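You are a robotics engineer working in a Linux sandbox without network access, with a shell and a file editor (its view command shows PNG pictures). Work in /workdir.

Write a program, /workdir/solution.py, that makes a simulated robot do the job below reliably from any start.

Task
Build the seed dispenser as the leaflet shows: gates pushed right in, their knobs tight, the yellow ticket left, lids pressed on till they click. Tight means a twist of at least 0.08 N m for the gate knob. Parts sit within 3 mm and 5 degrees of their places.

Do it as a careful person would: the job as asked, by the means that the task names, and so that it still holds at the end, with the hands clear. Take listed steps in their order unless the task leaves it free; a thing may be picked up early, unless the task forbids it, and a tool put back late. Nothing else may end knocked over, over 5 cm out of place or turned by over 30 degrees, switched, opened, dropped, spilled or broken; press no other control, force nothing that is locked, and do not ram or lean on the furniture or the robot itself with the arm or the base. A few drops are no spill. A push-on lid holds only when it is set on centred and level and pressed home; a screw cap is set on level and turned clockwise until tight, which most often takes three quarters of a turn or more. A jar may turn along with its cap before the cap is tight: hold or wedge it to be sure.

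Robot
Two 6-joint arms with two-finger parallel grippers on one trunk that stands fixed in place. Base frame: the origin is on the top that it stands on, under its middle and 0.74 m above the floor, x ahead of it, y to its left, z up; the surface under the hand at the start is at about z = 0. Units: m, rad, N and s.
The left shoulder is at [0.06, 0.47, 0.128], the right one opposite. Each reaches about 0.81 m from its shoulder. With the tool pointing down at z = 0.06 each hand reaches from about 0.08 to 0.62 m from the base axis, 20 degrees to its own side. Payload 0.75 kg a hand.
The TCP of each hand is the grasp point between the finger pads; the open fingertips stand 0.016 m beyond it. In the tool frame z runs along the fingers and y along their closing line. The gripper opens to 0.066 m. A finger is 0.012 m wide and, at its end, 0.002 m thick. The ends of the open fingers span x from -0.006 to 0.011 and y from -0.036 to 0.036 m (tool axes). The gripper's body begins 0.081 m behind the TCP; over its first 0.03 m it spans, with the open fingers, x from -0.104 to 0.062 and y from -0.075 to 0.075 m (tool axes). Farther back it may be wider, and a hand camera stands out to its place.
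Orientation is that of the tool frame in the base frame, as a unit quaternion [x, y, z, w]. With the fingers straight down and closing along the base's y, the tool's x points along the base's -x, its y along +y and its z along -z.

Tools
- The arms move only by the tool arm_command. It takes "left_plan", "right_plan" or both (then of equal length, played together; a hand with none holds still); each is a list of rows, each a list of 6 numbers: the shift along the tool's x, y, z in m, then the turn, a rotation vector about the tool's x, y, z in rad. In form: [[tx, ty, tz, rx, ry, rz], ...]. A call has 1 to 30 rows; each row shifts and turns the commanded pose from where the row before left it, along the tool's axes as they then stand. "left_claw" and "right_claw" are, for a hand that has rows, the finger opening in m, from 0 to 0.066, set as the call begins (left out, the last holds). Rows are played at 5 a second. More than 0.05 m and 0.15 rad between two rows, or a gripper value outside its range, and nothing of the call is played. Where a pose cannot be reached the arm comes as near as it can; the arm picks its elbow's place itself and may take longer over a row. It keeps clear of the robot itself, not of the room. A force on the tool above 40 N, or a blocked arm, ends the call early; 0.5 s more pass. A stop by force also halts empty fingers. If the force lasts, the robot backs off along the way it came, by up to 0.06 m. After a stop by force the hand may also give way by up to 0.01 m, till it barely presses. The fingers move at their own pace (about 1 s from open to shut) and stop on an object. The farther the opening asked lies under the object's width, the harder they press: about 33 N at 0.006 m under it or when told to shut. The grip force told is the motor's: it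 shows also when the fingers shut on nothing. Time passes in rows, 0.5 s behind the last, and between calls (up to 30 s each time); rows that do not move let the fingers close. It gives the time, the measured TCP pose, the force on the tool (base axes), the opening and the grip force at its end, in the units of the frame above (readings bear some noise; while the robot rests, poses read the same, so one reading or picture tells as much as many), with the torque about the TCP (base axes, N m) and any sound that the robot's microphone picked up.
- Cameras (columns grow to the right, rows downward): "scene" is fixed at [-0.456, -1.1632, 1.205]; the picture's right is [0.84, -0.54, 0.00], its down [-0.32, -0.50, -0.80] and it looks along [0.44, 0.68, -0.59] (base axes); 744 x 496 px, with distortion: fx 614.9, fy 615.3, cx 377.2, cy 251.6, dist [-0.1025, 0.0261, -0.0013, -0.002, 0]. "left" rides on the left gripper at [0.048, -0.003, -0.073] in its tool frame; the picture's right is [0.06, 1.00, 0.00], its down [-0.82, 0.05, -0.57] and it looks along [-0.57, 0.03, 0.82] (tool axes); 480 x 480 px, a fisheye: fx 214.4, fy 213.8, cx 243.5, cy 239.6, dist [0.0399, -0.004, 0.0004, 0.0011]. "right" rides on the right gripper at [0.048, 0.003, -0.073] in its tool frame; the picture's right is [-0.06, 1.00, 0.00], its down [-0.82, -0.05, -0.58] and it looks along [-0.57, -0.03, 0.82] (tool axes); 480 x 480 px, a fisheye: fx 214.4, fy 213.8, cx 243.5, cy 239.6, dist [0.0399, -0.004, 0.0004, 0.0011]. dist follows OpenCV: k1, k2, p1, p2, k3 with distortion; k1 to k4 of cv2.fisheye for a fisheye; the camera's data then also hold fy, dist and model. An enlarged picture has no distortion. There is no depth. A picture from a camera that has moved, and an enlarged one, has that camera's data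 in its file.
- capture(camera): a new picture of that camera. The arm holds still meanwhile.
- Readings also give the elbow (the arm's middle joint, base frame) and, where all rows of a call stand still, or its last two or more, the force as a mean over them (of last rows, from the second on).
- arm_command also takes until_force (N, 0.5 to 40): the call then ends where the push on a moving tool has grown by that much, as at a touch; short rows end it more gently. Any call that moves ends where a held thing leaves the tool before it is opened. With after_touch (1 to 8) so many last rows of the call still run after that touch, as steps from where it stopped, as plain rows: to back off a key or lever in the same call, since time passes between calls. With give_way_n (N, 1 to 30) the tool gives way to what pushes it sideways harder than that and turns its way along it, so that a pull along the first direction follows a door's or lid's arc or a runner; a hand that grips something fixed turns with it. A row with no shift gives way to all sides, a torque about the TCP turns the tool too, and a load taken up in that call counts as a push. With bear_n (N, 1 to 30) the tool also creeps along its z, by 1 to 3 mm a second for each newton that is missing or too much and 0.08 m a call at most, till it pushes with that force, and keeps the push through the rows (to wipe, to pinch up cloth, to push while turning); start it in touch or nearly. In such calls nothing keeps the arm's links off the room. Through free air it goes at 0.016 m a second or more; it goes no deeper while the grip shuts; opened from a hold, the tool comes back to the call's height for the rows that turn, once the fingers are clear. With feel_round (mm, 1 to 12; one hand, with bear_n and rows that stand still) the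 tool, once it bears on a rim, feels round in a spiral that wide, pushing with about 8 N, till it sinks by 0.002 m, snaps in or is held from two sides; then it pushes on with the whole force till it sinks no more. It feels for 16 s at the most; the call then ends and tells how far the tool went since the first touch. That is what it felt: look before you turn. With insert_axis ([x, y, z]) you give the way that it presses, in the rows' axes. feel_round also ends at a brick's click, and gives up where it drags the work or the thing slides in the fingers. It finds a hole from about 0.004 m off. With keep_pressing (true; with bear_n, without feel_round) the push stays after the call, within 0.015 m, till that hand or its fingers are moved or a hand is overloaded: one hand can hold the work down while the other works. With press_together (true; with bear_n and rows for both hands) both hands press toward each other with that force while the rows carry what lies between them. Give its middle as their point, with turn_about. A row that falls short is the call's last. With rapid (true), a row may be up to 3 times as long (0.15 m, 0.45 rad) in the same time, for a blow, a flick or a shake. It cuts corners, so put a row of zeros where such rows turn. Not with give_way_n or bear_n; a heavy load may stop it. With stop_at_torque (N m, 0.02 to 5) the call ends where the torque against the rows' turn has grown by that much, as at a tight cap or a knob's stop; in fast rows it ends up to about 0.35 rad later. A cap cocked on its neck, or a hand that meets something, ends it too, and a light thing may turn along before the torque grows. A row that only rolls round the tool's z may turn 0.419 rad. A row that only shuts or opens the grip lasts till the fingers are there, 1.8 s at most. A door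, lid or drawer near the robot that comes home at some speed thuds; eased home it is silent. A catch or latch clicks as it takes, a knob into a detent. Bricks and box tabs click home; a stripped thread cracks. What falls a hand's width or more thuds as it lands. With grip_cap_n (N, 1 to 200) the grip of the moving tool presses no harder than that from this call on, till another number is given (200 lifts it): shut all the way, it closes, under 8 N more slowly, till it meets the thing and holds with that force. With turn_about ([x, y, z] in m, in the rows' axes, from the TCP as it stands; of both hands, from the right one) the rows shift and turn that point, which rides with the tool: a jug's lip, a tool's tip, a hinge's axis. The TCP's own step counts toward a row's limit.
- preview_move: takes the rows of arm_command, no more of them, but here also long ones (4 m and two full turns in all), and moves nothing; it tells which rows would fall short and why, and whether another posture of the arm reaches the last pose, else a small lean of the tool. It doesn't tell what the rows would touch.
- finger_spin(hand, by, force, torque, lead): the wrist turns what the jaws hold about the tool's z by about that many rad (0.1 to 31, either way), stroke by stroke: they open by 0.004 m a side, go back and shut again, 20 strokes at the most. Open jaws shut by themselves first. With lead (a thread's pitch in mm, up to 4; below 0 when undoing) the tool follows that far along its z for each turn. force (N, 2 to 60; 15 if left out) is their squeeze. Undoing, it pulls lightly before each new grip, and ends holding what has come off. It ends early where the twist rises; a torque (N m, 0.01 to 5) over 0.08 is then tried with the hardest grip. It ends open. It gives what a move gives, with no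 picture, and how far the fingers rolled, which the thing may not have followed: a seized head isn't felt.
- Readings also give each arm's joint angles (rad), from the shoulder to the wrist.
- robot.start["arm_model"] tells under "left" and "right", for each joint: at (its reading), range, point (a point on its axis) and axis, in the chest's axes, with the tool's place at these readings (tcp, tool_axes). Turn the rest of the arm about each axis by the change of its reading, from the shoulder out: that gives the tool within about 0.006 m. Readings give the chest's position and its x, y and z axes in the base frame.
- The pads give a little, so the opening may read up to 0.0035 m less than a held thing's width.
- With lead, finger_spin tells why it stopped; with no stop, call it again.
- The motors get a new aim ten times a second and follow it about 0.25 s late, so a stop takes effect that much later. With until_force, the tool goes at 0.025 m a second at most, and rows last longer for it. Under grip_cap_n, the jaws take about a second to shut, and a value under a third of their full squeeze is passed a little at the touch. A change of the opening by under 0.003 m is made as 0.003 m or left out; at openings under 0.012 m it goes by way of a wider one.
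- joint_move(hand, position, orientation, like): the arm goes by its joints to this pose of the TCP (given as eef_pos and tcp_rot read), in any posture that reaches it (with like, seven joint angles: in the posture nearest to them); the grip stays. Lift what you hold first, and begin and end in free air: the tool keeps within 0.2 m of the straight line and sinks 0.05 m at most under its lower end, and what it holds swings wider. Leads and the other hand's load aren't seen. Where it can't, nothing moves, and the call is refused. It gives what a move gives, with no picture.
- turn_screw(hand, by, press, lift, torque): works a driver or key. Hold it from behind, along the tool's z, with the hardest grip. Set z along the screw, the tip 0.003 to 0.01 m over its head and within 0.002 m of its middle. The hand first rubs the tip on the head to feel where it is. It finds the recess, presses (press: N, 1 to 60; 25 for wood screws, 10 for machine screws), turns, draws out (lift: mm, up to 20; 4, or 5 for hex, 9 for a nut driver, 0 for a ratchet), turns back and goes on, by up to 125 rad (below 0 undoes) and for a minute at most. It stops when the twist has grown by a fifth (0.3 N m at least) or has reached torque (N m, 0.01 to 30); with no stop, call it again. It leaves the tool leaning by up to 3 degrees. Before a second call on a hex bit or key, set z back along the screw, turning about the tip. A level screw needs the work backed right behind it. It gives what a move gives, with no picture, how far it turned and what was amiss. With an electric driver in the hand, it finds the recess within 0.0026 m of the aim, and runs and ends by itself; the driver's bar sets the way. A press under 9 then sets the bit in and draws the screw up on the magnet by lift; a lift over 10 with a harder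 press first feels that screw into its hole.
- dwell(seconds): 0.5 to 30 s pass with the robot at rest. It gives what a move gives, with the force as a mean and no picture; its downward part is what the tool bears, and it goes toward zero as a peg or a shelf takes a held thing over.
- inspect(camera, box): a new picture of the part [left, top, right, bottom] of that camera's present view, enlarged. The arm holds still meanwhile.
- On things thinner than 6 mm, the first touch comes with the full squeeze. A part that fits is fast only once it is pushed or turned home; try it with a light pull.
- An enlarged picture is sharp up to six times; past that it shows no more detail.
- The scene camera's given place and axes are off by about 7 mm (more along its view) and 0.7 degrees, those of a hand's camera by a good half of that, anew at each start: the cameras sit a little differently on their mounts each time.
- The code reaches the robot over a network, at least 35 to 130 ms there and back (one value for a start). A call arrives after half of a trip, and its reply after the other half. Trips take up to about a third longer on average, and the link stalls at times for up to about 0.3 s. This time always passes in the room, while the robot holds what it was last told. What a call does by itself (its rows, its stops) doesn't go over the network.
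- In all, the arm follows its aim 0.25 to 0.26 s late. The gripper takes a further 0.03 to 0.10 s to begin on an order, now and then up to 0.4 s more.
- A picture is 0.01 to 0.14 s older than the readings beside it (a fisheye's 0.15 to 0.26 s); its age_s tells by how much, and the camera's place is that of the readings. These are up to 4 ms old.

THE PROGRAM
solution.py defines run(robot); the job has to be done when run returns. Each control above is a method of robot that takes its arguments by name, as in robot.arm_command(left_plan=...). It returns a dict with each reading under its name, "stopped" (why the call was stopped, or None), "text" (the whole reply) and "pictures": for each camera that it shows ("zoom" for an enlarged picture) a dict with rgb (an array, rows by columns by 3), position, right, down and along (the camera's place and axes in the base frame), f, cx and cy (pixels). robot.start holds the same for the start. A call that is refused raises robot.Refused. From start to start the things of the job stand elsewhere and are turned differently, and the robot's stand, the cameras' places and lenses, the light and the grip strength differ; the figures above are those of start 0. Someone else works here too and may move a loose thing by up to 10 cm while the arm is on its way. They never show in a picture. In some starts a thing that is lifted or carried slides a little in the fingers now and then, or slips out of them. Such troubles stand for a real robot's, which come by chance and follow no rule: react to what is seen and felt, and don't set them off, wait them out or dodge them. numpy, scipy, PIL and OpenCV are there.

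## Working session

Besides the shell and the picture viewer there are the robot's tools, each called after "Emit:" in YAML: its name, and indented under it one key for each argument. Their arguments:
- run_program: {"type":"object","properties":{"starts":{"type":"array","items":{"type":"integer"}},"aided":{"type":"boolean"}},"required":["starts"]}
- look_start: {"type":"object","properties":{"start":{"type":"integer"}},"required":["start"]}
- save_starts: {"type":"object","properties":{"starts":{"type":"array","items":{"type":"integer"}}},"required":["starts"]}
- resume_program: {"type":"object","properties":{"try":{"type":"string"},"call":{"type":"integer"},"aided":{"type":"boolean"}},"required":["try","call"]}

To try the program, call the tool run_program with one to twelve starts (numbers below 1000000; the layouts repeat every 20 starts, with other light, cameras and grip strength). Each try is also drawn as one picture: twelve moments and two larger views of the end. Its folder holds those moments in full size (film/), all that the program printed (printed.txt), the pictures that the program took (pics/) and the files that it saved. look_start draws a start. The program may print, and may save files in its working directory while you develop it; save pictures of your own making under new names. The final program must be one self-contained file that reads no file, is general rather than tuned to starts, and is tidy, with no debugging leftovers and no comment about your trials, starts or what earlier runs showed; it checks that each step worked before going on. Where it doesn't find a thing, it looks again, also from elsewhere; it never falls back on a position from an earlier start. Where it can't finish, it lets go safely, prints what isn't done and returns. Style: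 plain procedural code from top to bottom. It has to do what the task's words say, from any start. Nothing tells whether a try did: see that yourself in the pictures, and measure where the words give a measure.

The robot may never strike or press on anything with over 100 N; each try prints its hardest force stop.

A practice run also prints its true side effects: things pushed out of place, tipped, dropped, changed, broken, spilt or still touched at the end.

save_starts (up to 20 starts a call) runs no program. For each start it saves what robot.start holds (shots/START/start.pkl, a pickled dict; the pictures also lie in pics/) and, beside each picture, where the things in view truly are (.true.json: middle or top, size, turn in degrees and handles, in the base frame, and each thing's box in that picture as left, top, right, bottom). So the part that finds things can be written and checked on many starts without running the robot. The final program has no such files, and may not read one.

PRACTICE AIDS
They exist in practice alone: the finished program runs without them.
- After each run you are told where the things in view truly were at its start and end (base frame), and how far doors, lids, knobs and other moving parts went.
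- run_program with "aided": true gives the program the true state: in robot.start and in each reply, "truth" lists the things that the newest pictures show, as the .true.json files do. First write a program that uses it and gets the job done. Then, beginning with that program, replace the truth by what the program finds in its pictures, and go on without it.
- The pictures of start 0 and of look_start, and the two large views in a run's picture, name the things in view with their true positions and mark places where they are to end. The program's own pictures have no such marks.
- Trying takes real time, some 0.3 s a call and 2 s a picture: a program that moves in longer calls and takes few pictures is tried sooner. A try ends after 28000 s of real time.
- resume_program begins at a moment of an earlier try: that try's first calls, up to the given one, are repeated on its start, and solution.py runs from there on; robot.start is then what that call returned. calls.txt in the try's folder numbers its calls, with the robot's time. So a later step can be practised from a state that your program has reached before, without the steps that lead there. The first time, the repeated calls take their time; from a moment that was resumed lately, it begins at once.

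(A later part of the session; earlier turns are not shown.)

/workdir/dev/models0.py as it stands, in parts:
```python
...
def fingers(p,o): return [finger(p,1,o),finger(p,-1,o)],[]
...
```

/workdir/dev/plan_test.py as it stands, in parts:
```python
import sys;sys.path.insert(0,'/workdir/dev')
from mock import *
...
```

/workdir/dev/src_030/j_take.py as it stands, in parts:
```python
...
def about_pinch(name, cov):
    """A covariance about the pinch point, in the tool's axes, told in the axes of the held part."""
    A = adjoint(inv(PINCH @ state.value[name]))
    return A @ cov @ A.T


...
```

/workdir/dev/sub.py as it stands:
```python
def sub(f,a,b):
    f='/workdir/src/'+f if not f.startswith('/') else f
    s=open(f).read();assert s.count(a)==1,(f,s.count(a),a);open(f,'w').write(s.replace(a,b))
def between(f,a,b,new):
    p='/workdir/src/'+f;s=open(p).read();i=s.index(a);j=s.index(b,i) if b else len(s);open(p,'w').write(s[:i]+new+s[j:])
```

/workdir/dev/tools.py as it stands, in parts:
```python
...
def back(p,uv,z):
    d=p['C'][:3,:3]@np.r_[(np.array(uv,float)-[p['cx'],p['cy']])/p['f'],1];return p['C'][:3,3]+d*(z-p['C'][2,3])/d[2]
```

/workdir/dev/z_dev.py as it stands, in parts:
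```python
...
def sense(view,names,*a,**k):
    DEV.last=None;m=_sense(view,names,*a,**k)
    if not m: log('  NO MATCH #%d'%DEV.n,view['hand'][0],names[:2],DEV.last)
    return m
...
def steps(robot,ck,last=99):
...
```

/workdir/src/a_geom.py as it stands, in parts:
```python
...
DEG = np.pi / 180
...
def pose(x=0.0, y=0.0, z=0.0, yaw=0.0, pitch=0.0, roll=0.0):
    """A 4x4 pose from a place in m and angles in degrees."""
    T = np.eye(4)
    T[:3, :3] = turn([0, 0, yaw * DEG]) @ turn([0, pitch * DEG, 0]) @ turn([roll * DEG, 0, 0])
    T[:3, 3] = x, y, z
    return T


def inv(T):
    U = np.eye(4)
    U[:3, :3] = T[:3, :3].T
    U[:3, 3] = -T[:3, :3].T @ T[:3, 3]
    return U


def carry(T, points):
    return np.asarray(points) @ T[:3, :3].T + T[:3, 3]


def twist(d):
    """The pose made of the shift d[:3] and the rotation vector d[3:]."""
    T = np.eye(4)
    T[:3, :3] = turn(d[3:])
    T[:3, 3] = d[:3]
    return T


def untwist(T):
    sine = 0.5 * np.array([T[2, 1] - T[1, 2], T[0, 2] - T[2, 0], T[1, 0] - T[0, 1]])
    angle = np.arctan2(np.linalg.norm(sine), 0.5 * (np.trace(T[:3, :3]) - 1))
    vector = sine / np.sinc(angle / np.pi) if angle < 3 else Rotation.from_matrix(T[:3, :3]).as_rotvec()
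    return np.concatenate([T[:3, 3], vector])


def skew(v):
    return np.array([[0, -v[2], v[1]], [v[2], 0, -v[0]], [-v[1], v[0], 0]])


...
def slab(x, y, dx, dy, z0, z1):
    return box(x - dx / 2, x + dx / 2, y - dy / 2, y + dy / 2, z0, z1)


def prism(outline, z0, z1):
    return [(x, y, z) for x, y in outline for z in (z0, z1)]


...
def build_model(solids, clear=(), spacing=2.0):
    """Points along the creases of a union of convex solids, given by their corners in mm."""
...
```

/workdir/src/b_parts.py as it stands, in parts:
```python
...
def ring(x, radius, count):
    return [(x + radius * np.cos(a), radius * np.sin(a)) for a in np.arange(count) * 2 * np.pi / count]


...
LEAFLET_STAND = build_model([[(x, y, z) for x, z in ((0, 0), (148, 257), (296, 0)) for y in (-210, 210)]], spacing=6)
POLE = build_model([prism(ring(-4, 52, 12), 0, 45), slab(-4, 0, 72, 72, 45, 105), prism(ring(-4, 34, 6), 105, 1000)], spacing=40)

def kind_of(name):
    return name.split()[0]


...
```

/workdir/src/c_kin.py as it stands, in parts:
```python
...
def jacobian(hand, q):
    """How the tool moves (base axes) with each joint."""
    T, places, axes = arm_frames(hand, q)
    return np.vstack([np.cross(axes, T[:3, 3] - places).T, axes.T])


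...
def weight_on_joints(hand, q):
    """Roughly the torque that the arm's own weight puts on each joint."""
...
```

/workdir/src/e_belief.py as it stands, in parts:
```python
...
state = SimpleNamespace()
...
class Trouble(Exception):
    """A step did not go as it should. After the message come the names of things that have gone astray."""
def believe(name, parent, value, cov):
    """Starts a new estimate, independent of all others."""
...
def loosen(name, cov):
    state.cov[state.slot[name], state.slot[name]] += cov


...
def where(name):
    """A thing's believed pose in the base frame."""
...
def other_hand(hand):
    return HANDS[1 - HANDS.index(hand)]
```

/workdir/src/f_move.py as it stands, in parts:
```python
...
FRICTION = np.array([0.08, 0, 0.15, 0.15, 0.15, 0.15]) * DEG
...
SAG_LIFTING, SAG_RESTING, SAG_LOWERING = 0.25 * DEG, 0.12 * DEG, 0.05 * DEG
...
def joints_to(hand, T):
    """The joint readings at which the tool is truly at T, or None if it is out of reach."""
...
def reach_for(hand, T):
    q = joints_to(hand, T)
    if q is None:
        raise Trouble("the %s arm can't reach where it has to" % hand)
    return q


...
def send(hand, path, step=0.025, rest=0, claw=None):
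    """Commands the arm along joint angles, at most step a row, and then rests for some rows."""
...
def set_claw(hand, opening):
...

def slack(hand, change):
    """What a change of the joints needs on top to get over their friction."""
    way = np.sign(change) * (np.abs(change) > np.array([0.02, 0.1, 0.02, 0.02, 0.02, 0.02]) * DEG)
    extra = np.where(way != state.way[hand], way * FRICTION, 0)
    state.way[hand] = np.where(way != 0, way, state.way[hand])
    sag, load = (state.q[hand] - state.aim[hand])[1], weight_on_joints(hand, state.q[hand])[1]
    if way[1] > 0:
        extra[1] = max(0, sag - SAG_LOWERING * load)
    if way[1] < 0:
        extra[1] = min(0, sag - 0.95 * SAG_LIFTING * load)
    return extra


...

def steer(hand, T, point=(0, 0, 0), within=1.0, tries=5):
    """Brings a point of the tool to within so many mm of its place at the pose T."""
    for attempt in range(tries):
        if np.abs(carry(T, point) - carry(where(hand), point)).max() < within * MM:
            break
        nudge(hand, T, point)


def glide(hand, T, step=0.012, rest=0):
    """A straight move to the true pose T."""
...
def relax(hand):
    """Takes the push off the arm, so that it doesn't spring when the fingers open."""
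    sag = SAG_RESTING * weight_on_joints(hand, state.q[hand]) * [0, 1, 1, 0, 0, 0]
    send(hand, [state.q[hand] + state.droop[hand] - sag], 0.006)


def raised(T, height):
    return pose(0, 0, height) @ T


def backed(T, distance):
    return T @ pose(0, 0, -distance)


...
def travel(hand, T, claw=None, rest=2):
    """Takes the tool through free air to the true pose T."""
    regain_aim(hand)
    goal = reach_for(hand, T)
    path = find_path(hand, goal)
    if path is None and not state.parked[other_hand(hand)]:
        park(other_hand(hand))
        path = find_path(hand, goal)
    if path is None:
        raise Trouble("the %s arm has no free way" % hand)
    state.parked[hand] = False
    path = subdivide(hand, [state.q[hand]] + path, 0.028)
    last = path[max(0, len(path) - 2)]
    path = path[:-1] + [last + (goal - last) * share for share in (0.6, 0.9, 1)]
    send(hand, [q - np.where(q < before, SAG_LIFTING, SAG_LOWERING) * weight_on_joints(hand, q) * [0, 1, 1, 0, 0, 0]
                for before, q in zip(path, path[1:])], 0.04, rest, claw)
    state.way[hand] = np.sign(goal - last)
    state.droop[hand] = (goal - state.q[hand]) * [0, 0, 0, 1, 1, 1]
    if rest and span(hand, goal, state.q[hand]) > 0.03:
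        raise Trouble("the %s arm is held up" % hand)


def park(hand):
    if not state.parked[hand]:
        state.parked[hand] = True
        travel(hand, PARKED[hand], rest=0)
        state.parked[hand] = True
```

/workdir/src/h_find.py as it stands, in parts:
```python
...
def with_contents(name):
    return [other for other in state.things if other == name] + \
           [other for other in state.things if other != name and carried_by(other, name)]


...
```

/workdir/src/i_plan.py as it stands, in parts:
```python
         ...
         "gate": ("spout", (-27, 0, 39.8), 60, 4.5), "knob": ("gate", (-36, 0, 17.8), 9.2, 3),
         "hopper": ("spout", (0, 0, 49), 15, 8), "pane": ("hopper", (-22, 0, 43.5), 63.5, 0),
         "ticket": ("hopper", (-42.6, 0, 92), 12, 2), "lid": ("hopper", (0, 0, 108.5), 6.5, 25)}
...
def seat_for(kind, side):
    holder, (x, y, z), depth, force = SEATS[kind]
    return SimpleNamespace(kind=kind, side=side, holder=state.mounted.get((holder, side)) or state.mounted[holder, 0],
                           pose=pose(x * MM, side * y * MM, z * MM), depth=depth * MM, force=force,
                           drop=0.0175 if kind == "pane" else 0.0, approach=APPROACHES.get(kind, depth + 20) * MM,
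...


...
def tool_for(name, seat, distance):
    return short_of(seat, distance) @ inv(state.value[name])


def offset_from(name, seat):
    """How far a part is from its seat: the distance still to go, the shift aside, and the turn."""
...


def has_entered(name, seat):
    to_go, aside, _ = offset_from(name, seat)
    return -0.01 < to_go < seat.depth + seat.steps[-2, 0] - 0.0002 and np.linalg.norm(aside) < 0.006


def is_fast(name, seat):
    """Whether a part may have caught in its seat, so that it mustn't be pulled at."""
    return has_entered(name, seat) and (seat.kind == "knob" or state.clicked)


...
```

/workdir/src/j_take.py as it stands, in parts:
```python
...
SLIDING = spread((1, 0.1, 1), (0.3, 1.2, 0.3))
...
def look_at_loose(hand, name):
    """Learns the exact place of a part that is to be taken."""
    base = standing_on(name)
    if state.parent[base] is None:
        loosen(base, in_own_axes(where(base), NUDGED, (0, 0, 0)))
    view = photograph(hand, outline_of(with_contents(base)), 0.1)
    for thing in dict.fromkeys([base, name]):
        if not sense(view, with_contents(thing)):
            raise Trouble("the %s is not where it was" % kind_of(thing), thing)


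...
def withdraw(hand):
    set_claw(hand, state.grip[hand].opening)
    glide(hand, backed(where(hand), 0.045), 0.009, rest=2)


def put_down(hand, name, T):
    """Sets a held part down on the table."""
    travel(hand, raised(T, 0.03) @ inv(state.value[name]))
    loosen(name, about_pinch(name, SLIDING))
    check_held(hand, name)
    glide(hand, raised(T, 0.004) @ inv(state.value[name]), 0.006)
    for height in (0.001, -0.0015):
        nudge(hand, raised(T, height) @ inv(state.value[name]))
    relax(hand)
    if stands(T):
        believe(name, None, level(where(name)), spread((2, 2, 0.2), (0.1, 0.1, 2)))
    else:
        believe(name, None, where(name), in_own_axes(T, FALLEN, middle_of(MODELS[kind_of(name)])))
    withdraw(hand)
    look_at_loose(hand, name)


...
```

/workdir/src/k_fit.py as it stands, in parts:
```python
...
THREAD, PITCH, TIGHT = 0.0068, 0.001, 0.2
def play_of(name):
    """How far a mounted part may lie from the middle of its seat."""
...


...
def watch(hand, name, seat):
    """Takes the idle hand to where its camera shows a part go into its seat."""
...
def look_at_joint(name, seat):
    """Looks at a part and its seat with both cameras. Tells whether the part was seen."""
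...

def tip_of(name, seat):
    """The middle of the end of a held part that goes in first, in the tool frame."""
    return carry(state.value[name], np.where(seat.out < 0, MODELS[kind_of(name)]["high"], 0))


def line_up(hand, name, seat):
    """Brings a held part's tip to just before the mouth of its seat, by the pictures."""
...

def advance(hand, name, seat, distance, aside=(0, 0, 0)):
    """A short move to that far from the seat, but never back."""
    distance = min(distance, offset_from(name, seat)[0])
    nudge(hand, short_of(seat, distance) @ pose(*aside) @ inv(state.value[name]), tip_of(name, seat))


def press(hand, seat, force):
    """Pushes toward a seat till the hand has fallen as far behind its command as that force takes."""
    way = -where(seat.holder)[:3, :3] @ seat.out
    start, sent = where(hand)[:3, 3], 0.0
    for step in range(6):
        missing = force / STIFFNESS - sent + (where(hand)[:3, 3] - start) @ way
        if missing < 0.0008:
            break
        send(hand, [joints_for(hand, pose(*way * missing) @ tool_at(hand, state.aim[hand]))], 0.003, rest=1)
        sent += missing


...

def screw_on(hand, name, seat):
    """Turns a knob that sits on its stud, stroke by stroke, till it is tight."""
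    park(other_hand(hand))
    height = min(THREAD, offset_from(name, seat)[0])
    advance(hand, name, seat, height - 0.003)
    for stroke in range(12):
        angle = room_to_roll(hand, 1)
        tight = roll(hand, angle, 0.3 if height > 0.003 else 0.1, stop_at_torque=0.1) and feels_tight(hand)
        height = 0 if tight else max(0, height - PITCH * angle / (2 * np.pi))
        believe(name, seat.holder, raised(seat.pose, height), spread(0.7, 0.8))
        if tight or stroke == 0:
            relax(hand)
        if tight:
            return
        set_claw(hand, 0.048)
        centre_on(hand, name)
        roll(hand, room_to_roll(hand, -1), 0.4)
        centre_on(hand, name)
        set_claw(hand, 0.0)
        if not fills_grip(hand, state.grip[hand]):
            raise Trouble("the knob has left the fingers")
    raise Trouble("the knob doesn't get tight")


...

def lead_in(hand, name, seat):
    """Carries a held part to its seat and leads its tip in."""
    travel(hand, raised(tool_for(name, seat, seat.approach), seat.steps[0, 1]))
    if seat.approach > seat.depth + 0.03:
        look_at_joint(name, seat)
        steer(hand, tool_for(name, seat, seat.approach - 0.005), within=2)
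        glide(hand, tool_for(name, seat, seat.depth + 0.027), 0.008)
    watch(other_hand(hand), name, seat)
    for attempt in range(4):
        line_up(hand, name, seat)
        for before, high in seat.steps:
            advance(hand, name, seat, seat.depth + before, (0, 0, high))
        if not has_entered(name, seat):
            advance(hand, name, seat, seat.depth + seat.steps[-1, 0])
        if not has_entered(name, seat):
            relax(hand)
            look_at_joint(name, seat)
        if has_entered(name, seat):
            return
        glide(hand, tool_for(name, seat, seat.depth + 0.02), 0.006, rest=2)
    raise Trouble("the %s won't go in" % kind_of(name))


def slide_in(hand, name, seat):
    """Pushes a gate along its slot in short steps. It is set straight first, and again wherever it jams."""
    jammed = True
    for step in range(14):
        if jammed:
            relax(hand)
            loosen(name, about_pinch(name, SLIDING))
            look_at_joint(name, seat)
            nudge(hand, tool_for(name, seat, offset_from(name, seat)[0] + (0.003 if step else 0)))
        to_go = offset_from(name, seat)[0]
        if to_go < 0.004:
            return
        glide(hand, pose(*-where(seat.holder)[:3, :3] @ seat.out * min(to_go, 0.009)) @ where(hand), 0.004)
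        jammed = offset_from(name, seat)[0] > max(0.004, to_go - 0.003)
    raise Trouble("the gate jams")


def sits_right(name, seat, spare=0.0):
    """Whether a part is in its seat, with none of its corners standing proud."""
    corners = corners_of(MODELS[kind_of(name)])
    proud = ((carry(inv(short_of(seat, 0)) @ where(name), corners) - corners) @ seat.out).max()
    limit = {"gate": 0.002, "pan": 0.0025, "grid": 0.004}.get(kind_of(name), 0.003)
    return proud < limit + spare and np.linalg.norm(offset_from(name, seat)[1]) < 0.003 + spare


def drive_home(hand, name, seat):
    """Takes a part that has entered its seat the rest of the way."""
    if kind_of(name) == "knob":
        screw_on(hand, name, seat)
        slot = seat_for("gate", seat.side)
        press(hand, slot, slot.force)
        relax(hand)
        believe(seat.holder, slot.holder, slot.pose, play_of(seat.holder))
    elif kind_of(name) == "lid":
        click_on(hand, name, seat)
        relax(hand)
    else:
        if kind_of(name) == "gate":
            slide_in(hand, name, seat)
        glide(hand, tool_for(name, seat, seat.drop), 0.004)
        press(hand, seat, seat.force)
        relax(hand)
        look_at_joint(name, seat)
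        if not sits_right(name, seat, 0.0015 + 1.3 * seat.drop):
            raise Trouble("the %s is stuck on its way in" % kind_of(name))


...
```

```bash
cd /workdir && cp -r src dev/src_033 && cat > /tmp/w/e1.py <<'E'
import sys;sys.path.insert(0,'/workdir/dev')
from sub import *
# ---- moving
between('f_move.py','def slack(hand, change):','def steer(','''def shoulder_slack(hand, way):
    """How far the shoulder's command has to go before the joint follows it down (way 1) or up (way -1)."""
    sag, load = (state.q[hand] - state.aim[hand])[1], weight_on_joints(hand, state.q[hand])[1]
    return way * max(0, way * (sag - load * (SAG_LOWERING if way > 0 else 0.95 * SAG_LIFTING)))


def slack(hand, change):
    """What a change of the joints needs on top to get over their friction."""
    way = np.sign(change) * (np.abs(change) > np.array([0.02, 0.1, 0.02, 0.02, 0.02, 0.02]) * DEG)
    extra = np.where(way != state.way[hand], way * FRICTION, 0)
    state.way[hand] = np.where(way != 0, way, state.way[hand])
    extra[1] = shoulder_slack(hand, way[1])
    return extra


def nudge(hand, T, point=(0, 0, 0)):
    """Moves the command by as much as a point of the tool is off its place at the true pose T.
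    The shoulder turns back only with a jerk, so the other joints make small moves of that kind for it."""
    here = where(hand)
    skewed = untwist(inv(here) @ T)[3:]
    U = here @ twist(np.r_[0, 0, 0, 0.7 * skewed * max(0, 1 - 0.25 * DEG / (np.linalg.norm(skewed) + 1e-9))])
    U[:3, 3] += carry(T, point) - carry(U, point)
    change = reach_for(hand, U) - reach_for(hand, here)
    if abs(change[1]) < 0.4 * DEG and abs(shoulder_slack(hand, np.sign(change[1]))) > 0.7 * DEG:
        J = jacobian(hand, state.q[hand])
        J = np.vstack([J[:3] - skew(here[:3, :3] @ point) @ J[3:], 0.06 * J[3:]])
        change = np.linalg.lstsq(J * [1, 0, 1, 1, 1, 1], J @ change, rcond=None)[0]
    send(hand, [state.aim[hand] + change + slack(hand, change)], 0.01)


''')
sub('f_move.py','zip(path, path[1:])], 0.04, rest, claw)','zip(path, path[1:])], 0.035, rest, claw)')
sub('b_parts.py','POLE = build_model([prism(ring(-4, 52, 12), 0, 45), slab(-4, 0, 72, 72, 45, 105), prism(ring(-4, 34, 6), 105, 1000)], spacing=40)',
'''POLE = build_model([prism(ring(-4, 80, 8), 0, 14), prism(ring(-4, 52, 12), 0, 45), slab(-4, 0, 72, 72, 45, 105),
                    prism(ring(-4, 34, 6), 105, 1000)], spacing=40)''')
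# ---- fitting
sub('i_plan.py','"pane": ("hopper", (-22, 0, 43.5), 63.5, 0)','"pane": ("hopper", (-22, 0, 43.5), 71.5, 0)')
between('i_plan.py','def has_entered(','def is_fast(','''def has_entered(name, seat, spare=0.0):
    to_go, aside, tilt = offset_from(name, seat)
    return -0.01 < to_go < seat.depth + seat.steps[-2, 0] - 0.0002 + spare \\
        and np.linalg.norm(aside) < 0.006 and np.linalg.norm(tilt[:2]) < 5.5 * DEG


''')
between('k_fit.py','def advance(','def press(','''def advance(hand, name, seat, distance, high=0.0):
    """A short move to that far from the seat, but never back. Tells how far the tip stays behind, and aside."""
    distance, tip = min(distance, offset_from(name, seat)[0]), tip_of(name, seat)
    goal = raised(tool_for(name, seat, distance), high)
    nudge(hand, goal, tip)
    miss = (carry(where(hand), tip) - carry(goal, tip)) @ where(seat.holder)[:3, :3]
    return miss @ seat.out, np.linalg.norm(np.cross(miss, seat.out))


''')
between('k_fit.py','def lead_in(','def sits_right(','''def lead_tip(hand, name, seat):
    """Leads a tip through the mouth of its seat. It makes sure of its aim just before, and gives up if it is held back."""
    held_back = 0.0
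    for before, high in list(seat.steps) + [seat.steps[-1]]:
        for attempt in range(3 if 0 < before < 0.003 else 1):
            behind, aside = advance(hand, name, seat, seat.depth + before, high)
            if aside < 0.0009:
                break
        held_back = held_back + behind if behind > 0.001 else 0.0
        if held_back > 0.01 or before == seat.steps[-1, 0] and has_entered(name, seat):
            return


def look_at_held(hand, name, seat):
    loosen(name, about_pinch(name, SLIDING))
    return look_at_joint(name, seat)


def lead_in(hand, name, seat):
    """Carries a held part to its seat and leads its tip in."""
    travel(hand, raised(tool_for(name, seat, seat.approach), seat.steps[0, 1]))
    if seat.approach > seat.depth + 0.03:
        look_at_joint(name, seat)
        steer(hand, tool_for(name, seat, seat.approach - 0.005), within=2)
        glide(hand, tool_for(name, seat, seat.depth + 0.027), 0.008)
    watch(other_hand(hand), name, seat)
    for attempt in range(4):
        line_up(hand, name, seat)
        lead_tip(hand, name, seat)
        felt = has_entered(name, seat)
        if seat.kind == "gate" or not felt:
            relax(hand)
        look_at_held(name, seat)
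        if has_entered(name, seat, 0.0015 * felt):
            return
        glide(hand, tool_for(name, seat, seat.depth + 0.02), 0.006, rest=2)
    raise Trouble("the %s won't go in" % seat.kind)


def slide_in(hand, name, seat):
    """Pushes a part along its seat in short steps. It is set straight first, and again wherever it jams."""
    def to_go():
        return offset_from(name, seat)[0] - seat.drop

    jammed = True
    for step in range(14):
        if to_go() < 0.004:
            return
        if jammed:
            nudge(hand, tool_for(name, seat, seat.drop + to_go() + (0.003 if step else -0.001)))
        before = to_go()
        glide(hand, pose(*-where(seat.holder)[:3, :3] @ seat.out * min(before, 0.009)) @ where(hand), 0.004)
        jammed = to_go() > max(0.004, before - 0.003)
        if jammed:
            relax(hand)
            look_at_held(name, seat)
    raise Trouble("the %s jams" % seat.kind)


''')
sub('k_fit.py','''def look_at_held(hand, name, seat):
    loosen(name, about_pinch(name, SLIDING))
    return look_at_joint(name, seat)


''','')
sub('k_fit.py','def tip_of(','''def look_at_held(name, seat):
    """The same, for a part that may have slid in the fingers."""
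    loosen(name, about_pinch(name, SLIDING))
    return look_at_joint(name, seat)


def tip_of(''')
sub('k_fit.py','''    loosen(name, about_pinch(name, SLIDING))
    if not look_at_joint(name, seat):
        raise Trouble("the %s doesn't show in the hand" % kind_of(name))''','''    if not look_at_held(name, seat):
        raise Trouble("the %s doesn't show in the hand" % kind_of(name))''')
sub('k_fit.py','''        if kind_of(name) == "gate":
            slide_in(hand, name, seat)
''','''        slide_in(hand, name, seat)
''')
sub('k_fit.py','''    """Turns a knob that sits on its stud, stroke by stroke, till it is tight."""
    park(other_hand(hand))
    height = min(THREAD, offset_from(name, seat)[0])''','''    """Turns a knob that sits on its stud, stroke by stroke, till it is tight, and keeps its gate pushed in."""
    park(other_hand(hand))
    slot, height = seat_for("gate", seat.side), min(THREAD, offset_from(name, seat)[0])''')
sub('k_fit.py','''        if tight or stroke == 0:
            relax(hand)
        if tight:
            return
''','''        if tight or stroke == 0:
            relax(hand)
        if tight:
            press(hand, slot, slot.force)
            return believe(seat.holder, slot.holder, slot.pose, play_of(seat.holder))
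''')
sub('k_fit.py','''            raise Trouble("the knob has left the fingers")
''','''            raise Trouble("the knob has left the fingers")
        press(hand, slot, 3)
''')
sub('k_fit.py','''        screw_on(hand, name, seat)
        slot = seat_for("gate", seat.side)
        press(hand, slot, slot.force)
        relax(hand)
        believe(seat.holder, slot.holder, slot.pose, play_of(seat.holder))
''','''        screw_on(hand, name, seat)
        relax(hand)
''')
sub('j_take.py','''    set_claw(hand, state.grip[hand].opening)
    glide(hand, backed(where(hand), 0.045), 0.009, rest=2)''','''    set_claw(hand, state.grip[hand].opening)
    clear = backed(where(hand), 0.045)
    glide(hand, raised(where(hand), 0.045) if joints_to(hand, clear) is None else clear, 0.009, rest=2)''')
sub('j_take.py','''        if not sense(view, with_contents(thing)):
            raise''','''        if not sense(view, with_contents(thing)) and state.parent[base] is None:
            raise''')
E
python /tmp/w/e1.py && grep -n "advance(" src/*.py
```

```text
src/k_fit.py:84:def advance(hand, name, seat, distance, high=0.0):
src/k_fit.py:143:    advance(hand, name, seat, height - 0.003)
src/k_fit.py:184:            behind, aside = advance(hand, name, seat, seat.depth + before, high)
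```

```bash
cd /workdir; wc -l src/*.py dev/z_dev.py; cat src/a_geom.py src/b_parts.py
```

```text
   190 src/a_geom.py
    86 src/b_parts.py
    87 src/c_kin.py
   214 src/d_edge.py
   162 src/e_belief.py
   287 src/f_move.py
   206 src/g_look.py
   191 src/h_find.py
   241 src/i_plan.py
   166 src/j_take.py
   275 src/k_fit.py
    94 src/m_main.py
   136 dev/z_dev.py
  2335 total
from functools import cache
from itertools import islice, product
from types import SimpleNamespace

import cv2
import numpy as np
from scipy.spatial import ConvexHull
from scipy.spatial.transform import Rotation

MM = 0.001
DEG = np.pi / 180


# ---------------------------------------------------------------- poses

def turn(vector):
    return cv2.Rodrigues(np.array(vector, float))[0]


def pose(x=0.0, y=0.0, z=0.0, yaw=0.0, pitch=0.0, roll=0.0):
    """A 4x4 pose from a place in m and angles in degrees."""
    T = np.eye(4)
    T[:3, :3] = turn([0, 0, yaw * DEG]) @ turn([0, pitch * DEG, 0]) @ turn([roll * DEG, 0, 0])
    T[:3, 3] = x, y, z
    return T


def inv(T):
    U = np.eye(4)
    U[:3, :3] = T[:3, :3].T
    U[:3, 3] = -T[:3, :3].T @ T[:3, 3]
    return U


def carry(T, points):
    return np.asarray(points) @ T[:3, :3].T + T[:3, 3]


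def twist(d):
    """The pose made of the shift d[:3] and the rotation vector d[3:]."""
    T = np.eye(4)
    T[:3, :3] = turn(d[3:])
    T[:3, 3] = d[:3]
    return T


def untwist(T):
    sine = 0.5 * np.array([T[2, 1] - T[1, 2], T[0, 2] - T[2, 0], T[1, 0] - T[0, 1]])
    angle = np.arctan2(np.linalg.norm(sine), 0.5 * (np.trace(T[:3, :3]) - 1))
    vector = sine / np.sinc(angle / np.pi) if angle < 3 else Rotation.from_matrix(T[:3, :3]).as_rotvec()
    return np.concatenate([T[:3, 3], vector])


def skew(v):
    return np.array([[0, -v[2], v[1]], [v[2], 0, -v[0]], [-v[1], v[0], 0]])


def adjoint(T):
    """Takes a small motion in the frame T to the same motion in T's parent frame."""
    A = np.zeros((6, 6))
    A[:3, :3] = A[3:, 3:] = T[:3, :3]
    A[:3, 3:] = skew(T[:3, 3]) @ T[:3, :3]
    return A


def spread(shift, angle):
    """A pose covariance from standard deviations in mm and degrees."""
    return np.diag(np.r_[np.ones(3) * shift * MM, np.ones(3) * angle * DEG] ** 2)


def in_own_axes(T, cov, point):
    """A covariance about a point of the pose T and along the base's axes, told about and along T itself."""
    A = adjoint(inv(T) @ pose(*carry(T, point)))
    return A @ cov @ A.T


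def stands(T):
    return T[2, 2] > 0.97


def yaw_of(T):
    return np.degrees(np.arctan2(T[1, 0], T[0, 0]))


# ---------------------------------------------------------------- solid models

def box(x0, x1, y0, y1, z0, z1):
    return [(x, y, z) for x in (x0, x1) for y in (y0, y1) for z in (z0, z1)]


def slab(x, y, dx, dy, z0, z1):
    return box(x - dx / 2, x + dx / 2, y - dy / 2, y + dy / 2, z0, z1)


def prism(outline, z0, z1):
    return [(x, y, z) for x, y in outline for z in (z0, z1)]


def frame(x, y, dx, dy, hx, hy, z0, z1, bevel=0.0):
    """Four walls, dx by dy outside, round a hole of hx by hy whose upper edge may be bevelled."""
    def section(outer, inner):
        top = [(inner / 2, z1 - bevel), (inner / 2 + bevel, z1)] if bevel else [(inner / 2, z1)]
        return [(inner / 2, z0), (outer / 2, z0), (outer / 2, z1)] + top
    return [[(x + s * a, y + b, z) for a, z in section(dx, hx) for b in (-dy / 2, dy / 2)] for s in (-1, 1)] + \
           [[(x + b, y + s * a, z) for a, z in section(dy, hy) for b in (-dx / 2, dx / 2)] for s in (-1, 1)]


def faces_of(corners):
    planes = []
    for plane in ConvexHull(corners).equations:
        if not any(np.allclose(plane, other, atol=1e-6) for other in planes):
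            planes.append(plane)
    return np.array(planes)


def stack_planes(solids):
    planes = [faces_of(corners) for corners in solids]
    most = max(len(p) for p in planes)
    return np.array([np.vstack([p] + [p[:1]] * (most - len(p))) for p in planes])


def build_model(solids, clear=(), spacing=2.0):
    """Points along the creases of a union of convex solids, given by their corners in mm."""
    every = [np.array(s, float) * MM for s in list(solids) + list(clear)]
    planes = stack_planes(every)
    points, tangents = [], []
    for corners in every:
        faces = faces_of(corners)
        on = np.abs(corners @ faces[:, :3].T + faces[:, 3]) < 1e-7
        for i in range(len(corners)):
            for j in range(i):
                if (on[i] & on[j]).sum() < 2:
                    continue
                way = corners[j] - corners[i]
                length = np.linalg.norm(way)
                count = int(round(length / (spacing * MM)))
                for t in (np.arange(count) + 0.5) / max(count, 1):
                    points.append(corners[i] + t * way)
                    tangents.append(way / length)
    points, tangents = np.array(points), np.array(tangents)
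    u = np.cross(tangents, np.eye(3)[np.abs(tangents).argmin(1)])
    u /= np.linalg.norm(u, axis=1, keepdims=True)
    v = np.cross(tangents, u)
    filled = np.zeros(len(points), int)
    for a in (np.arange(24) + 0.5) * np.pi / 12:
        probe = points + 0.1 * MM * (np.cos(a) * u + np.sin(a) * v)
        filled += ((planes[:, :, :3] @ probe.T + planes[:, :, 3:]).max(1) < 0).any(0)
    keep = np.flatnonzero((filled != 12) & (filled < 24))
    cells = np.c_[np.round(points[keep] / (0.5 * MM)), np.round(np.abs(tangents[keep]))]
    keep = keep[np.sort(np.unique(cells, axis=0, return_index=True)[1])]
    corners = np.vstack(every)
    return {"points": points[keep], "tangents": tangents[keep], "opaque": planes[:len(solids)], "planes": planes,
            "low": corners.min(0), "high": corners.max(0)}


def hidden(points, eye, planes):
    """Which points a set of convex solids hides from the eye."""
    if not len(planes) or not len(points):
        return np.zeros(len(points), bool)
    a = (planes[:, :, :3] @ points.T + planes[:, :, 3:] + 0.05 * MM).astype(np.float32)
    b = (planes[:, :, :3] @ eye + planes[:, :, 3]).astype(np.float32)[:, :, None]
    closing = a - b
    t = a / np.where(np.abs(closing) < 1e-9, -1e-9, closing)
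    enter = np.where(closing > 1e-9, t, 0).max(1).clip(0)
    leave = np.where(closing > 1e-9, 1, t).min(1).clip(None, 1)
    return (enter < leave).any(0)


def merge(placed):
    """One model made of several (model, pose) pairs."""
    most = max(m["opaque"].shape[1] for m, T in placed)
    opaque = [np.concatenate([m["opaque"]] + [m["opaque"][:, :1]] * (most - m["opaque"].shape[1]), 1) @ inv(T)
              for m, T in placed]
    points = np.vstack([carry(T, m["points"]) for m, T in placed])
    return {"points": points, "opaque": np.vstack(opaque), "low": points.min(0), "high": points.max(0),
            "tangents": np.vstack([m["tangents"] @ T[:3, :3].T for m, T in placed])}


def corners_of(model):
    return np.array(box(*np.c_[model["low"], model["high"]].ravel()))


def middle_of(model):
    return (model["low"] + model["high"]) / 2


def radius_of(model):
    return np.linalg.norm(model["high"] - model["low"]) / 2


# ---------------------------------------------------------------- the parts (mm; x away from the front, y left, z up)

def ring(x, radius, count):
    return [(x + radius * np.cos(a), radius * np.sin(a)) for a in np.arange(count) * 2 * np.pi / count]


SIDES = (1, -1)
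SHAPES = {
    "foot": [slab(0, 0, 139, 199, 0, 12)] + frame(0, 0, 107, 148, 102, 142, 12, 17)
    + [wall for s in SIDES for wall in frame(0, s * 84, 98.8, 20.8, 90.8, 12.8, 12, 36, 1)],
    "panel": [slab(0, 0, 90, 12, 1, 111) + slab(0, 0, 88, 10, 0, 112)],
    "pan": [slab(0, 0, 100, 140, 0, 4)] + frame(0, 0, 100, 140, 95.6, 135.6, 0, 18),
    "grid": frame(0, 0, 93, 133, 85.5, 126, 0, 13) + [slab(0, k * 21.2, 93, 4, 0, 13) for k in range(-2, 3)],
    "bracket": [box(-49, 49, -26.3, 26.3, 15.5, 30), box(41, 45, -59, 59, 30, 48)]
    + [solid for s in SIDES for solid in (box(s * 18.8, s * 49, -94, 94, 15.5, 30), box(-49, 49, s * 63.7, s * 94, 15.5, 30),
                                          box(-49, 49, s * 74.6, s * 94, 0, 30))],
    "spout": frame(0, 0, 36, 36, 28, 28, 0, 36) + frame(0, 0, 56, 56, 28, 28, 36, 39.6)
    + frame(0, 0, 56, 56, 28, 28, 45.2, 49) + frame(0, 0, 49, 49, 41, 41, 49, 64, 1)
    + [box(-38, -28, -28, 28, 36, 39.6), box(22, 28, -28, 28, 39.6, 45.2)]
    + [prism([(-38, s * 28), (-38, s * 23), (-34, s * 20.5), (28, s * 20.5), (28, s * 28)], 39.6, 45.2) for s in SIDES],
    "gate": [prism([(x, s * y) for x, y in ((-49, 12), (-39, 20), (46, 20), (49, 17)) for s in SIDES], 0, 3.8),
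             slab(-36, 0, 15.7, 15.7, 3.8, 17), prism(ring(-36, 3, 6), 17, 27)],
    "knob": [[(x, y, z) for radius, z in ((13, 0), (12.1, 19)) for x, y in ring(0, radius, 12)]],
    "hopper": frame(-42.6, 0, 9.8, 50, 3.8, 43.8, 88.5, 104, 0.8) + [slab(-42.6, 0, 9.8, 50, 88.5, 90.5)]
    + [[(-22 + k * x, s * y, z) for x, z in ((1.9, 40), (4.9, 40), (4.9, 107), (3.9, 107), (1.9, 105)) for y in (22, 26)]
       for k in SIDES for s in SIDES],
    "pane": [slab(0, 0, 3, 51, 0, 62)],
    "ticket": [slab(0, 0, 3, 43, 0, 45)],
    "lid": [slab(0, 0, 68.5, 50.5, 0, 6.5), slab(0, 0, 75.6, 57.6, 6.5, 8.9), slab(0, 0, 30.3, 6.9, 8.9, 23)],
    "block": [slab(0, 0, 112, 80, 0, 23.6)],
    "rack": [slab(0, 0, 151, 65, 0, 15.7)],
}
SEE_THROUGH = {"hopper": frame(0, 0, 76, 58, 70, 52, 40, 115) + frame(0, 0, 40, 40, 34, 34, 0, 15.7)
               + [slab(0, 0, 40, 40, 15.7, 15.7)[::2] + slab(0, 0, 76, 58, 40, 40)[::2]]}
MODELS = {kind: build_model(solids, SEE_THROUGH.get(kind, ())) for kind, solids in SHAPES.items()}
# Only the knob's rims show as edges, not its flutes.
MODELS["knob"] = build_model(SHAPES["knob"], spacing=1.0)
RIMS = np.abs(MODELS["knob"]["tangents"][:, 2]) < 0.5
MODELS["knob"].update({key: MODELS["knob"][key][RIMS] for key in ("points", "tangents")})

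# What stands in the two holders at the start.
CONTENTS = {
    "block": [("panel 1", pose(0, 0.024, 0.006)), ("panel 2", pose(0, -0.024, 0.006))],
    "rack": [(name, pose(x, 0, 0.006)) for name, x in
             (("ticket 1", -0.06), ("ticket 2", -0.02), ("pane 1", 0.02), ("pane 2", 0.06))],
}

# How a part that has toppled may lie (pitch and roll).
TOPPLED = {"hopper": [(0, 90), (0, -90), (90, 0), (-79, 0), (180, 0)], "spout": [(0, 82), (0, -82), (82, 0), (-68, 0), (180, 0)],
           "knob": [(90, 0)], "panel": [(0, 90), (90, 0)], "pane": [(90, 0)], "ticket": [(90, 0)]}

# The hand in the tool frame. A finger's y counts outward from its tip's face.
FINGER_LINES = [((8.95, 0, 16), (-1.14, 0, 16)), ((-1.14, 0, 16), (-19.08, 5.02, -36)),
                ((9, 1.38, 16), (14.22, 13.14, -10)), ((8.95, 0, 16), (15.97, 3.88, -20)),
                ((2.8, 1.76, -1.69), (6.25, 3.75, -20)), ((2.8, 1.76, -1.69), (-7.07, 4.57, -30))]
FINGER = [[(x, y, 16.3) for x in (-1.5, 9.3) for y in (0, 1.6)] + [(x, y, -45) for x in (-23, 25) for y in (5.5, 27)],
          box(-24, 28, 6, 28, -81, -45)]
PINCH = pose(-0.004, 0, -0.011)
FINGERS = {s: build_model([np.multiply(solid, (1, s, 1)) for solid in FINGER], spacing=3.5) for s in SIDES}
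PALM = build_model([box(-23, 23, -75, 75, -118, -81), box(20, 62, -10, 10, -106, -82), box(-108, -20, -24, 24, -152, -105),
                    box(-30, 30, -36, 36, -230, -118)], spacing=9)
ARM_LINK = build_model([box(-34, 34, -34, 34, 20, 330)], spacing=20)
LEAFLET_STAND = build_model([[(x, y, z) for x, z in ((0, 0), (148, 257), (296, 0)) for y in (-210, 210)]], spacing=6)
POLE = build_model([prism(ring(-4, 80, 8), 0, 14), prism(ring(-4, 52, 12), 0, 45), slab(-4, 0, 72, 72, 45, 105),
                    prism(ring(-4, 34, 6), 105, 1000)], spacing=40)


def kind_of(name):
    return name.split()[0]


def resting_poses(kind):
    """The poses in which a part may lie on the table with its middle over the origin, the upright one first."""
    poses = [pose(pitch=pitch, roll=roll) @ pose(*-middle_of(MODELS[kind])) for pitch, roll in [(0, 0)] + TOPPLED.get(kind, [])]
    return [pose(0, 0, -carry(T, MODELS[kind]["points"])[:, 2].min()) @ T for T in poses]


def finger_creases(opening):
    """The creases of both fingers that the hand's own camera sees."""
    lines = np.array([np.add(line, (0, opening / MM / 2, 0)) * (1, s, 1) for line in FINGER_LINES for s in SIDES]) * MM
    way = lines[:, 1] - lines[:, 0]
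    points = (lines[:, :1] + np.linspace(0.06, 0.97, 20)[:, None] * way[:, None]).reshape(-1, 3)
    return {"points": points, "tangents": np.repeat(way / np.linalg.norm(way, axis=1, keepdims=True), 20, 0),
            "opaque": np.zeros((0, 4, 4)), "low": points.min(0), "high": points.max(0)}
```

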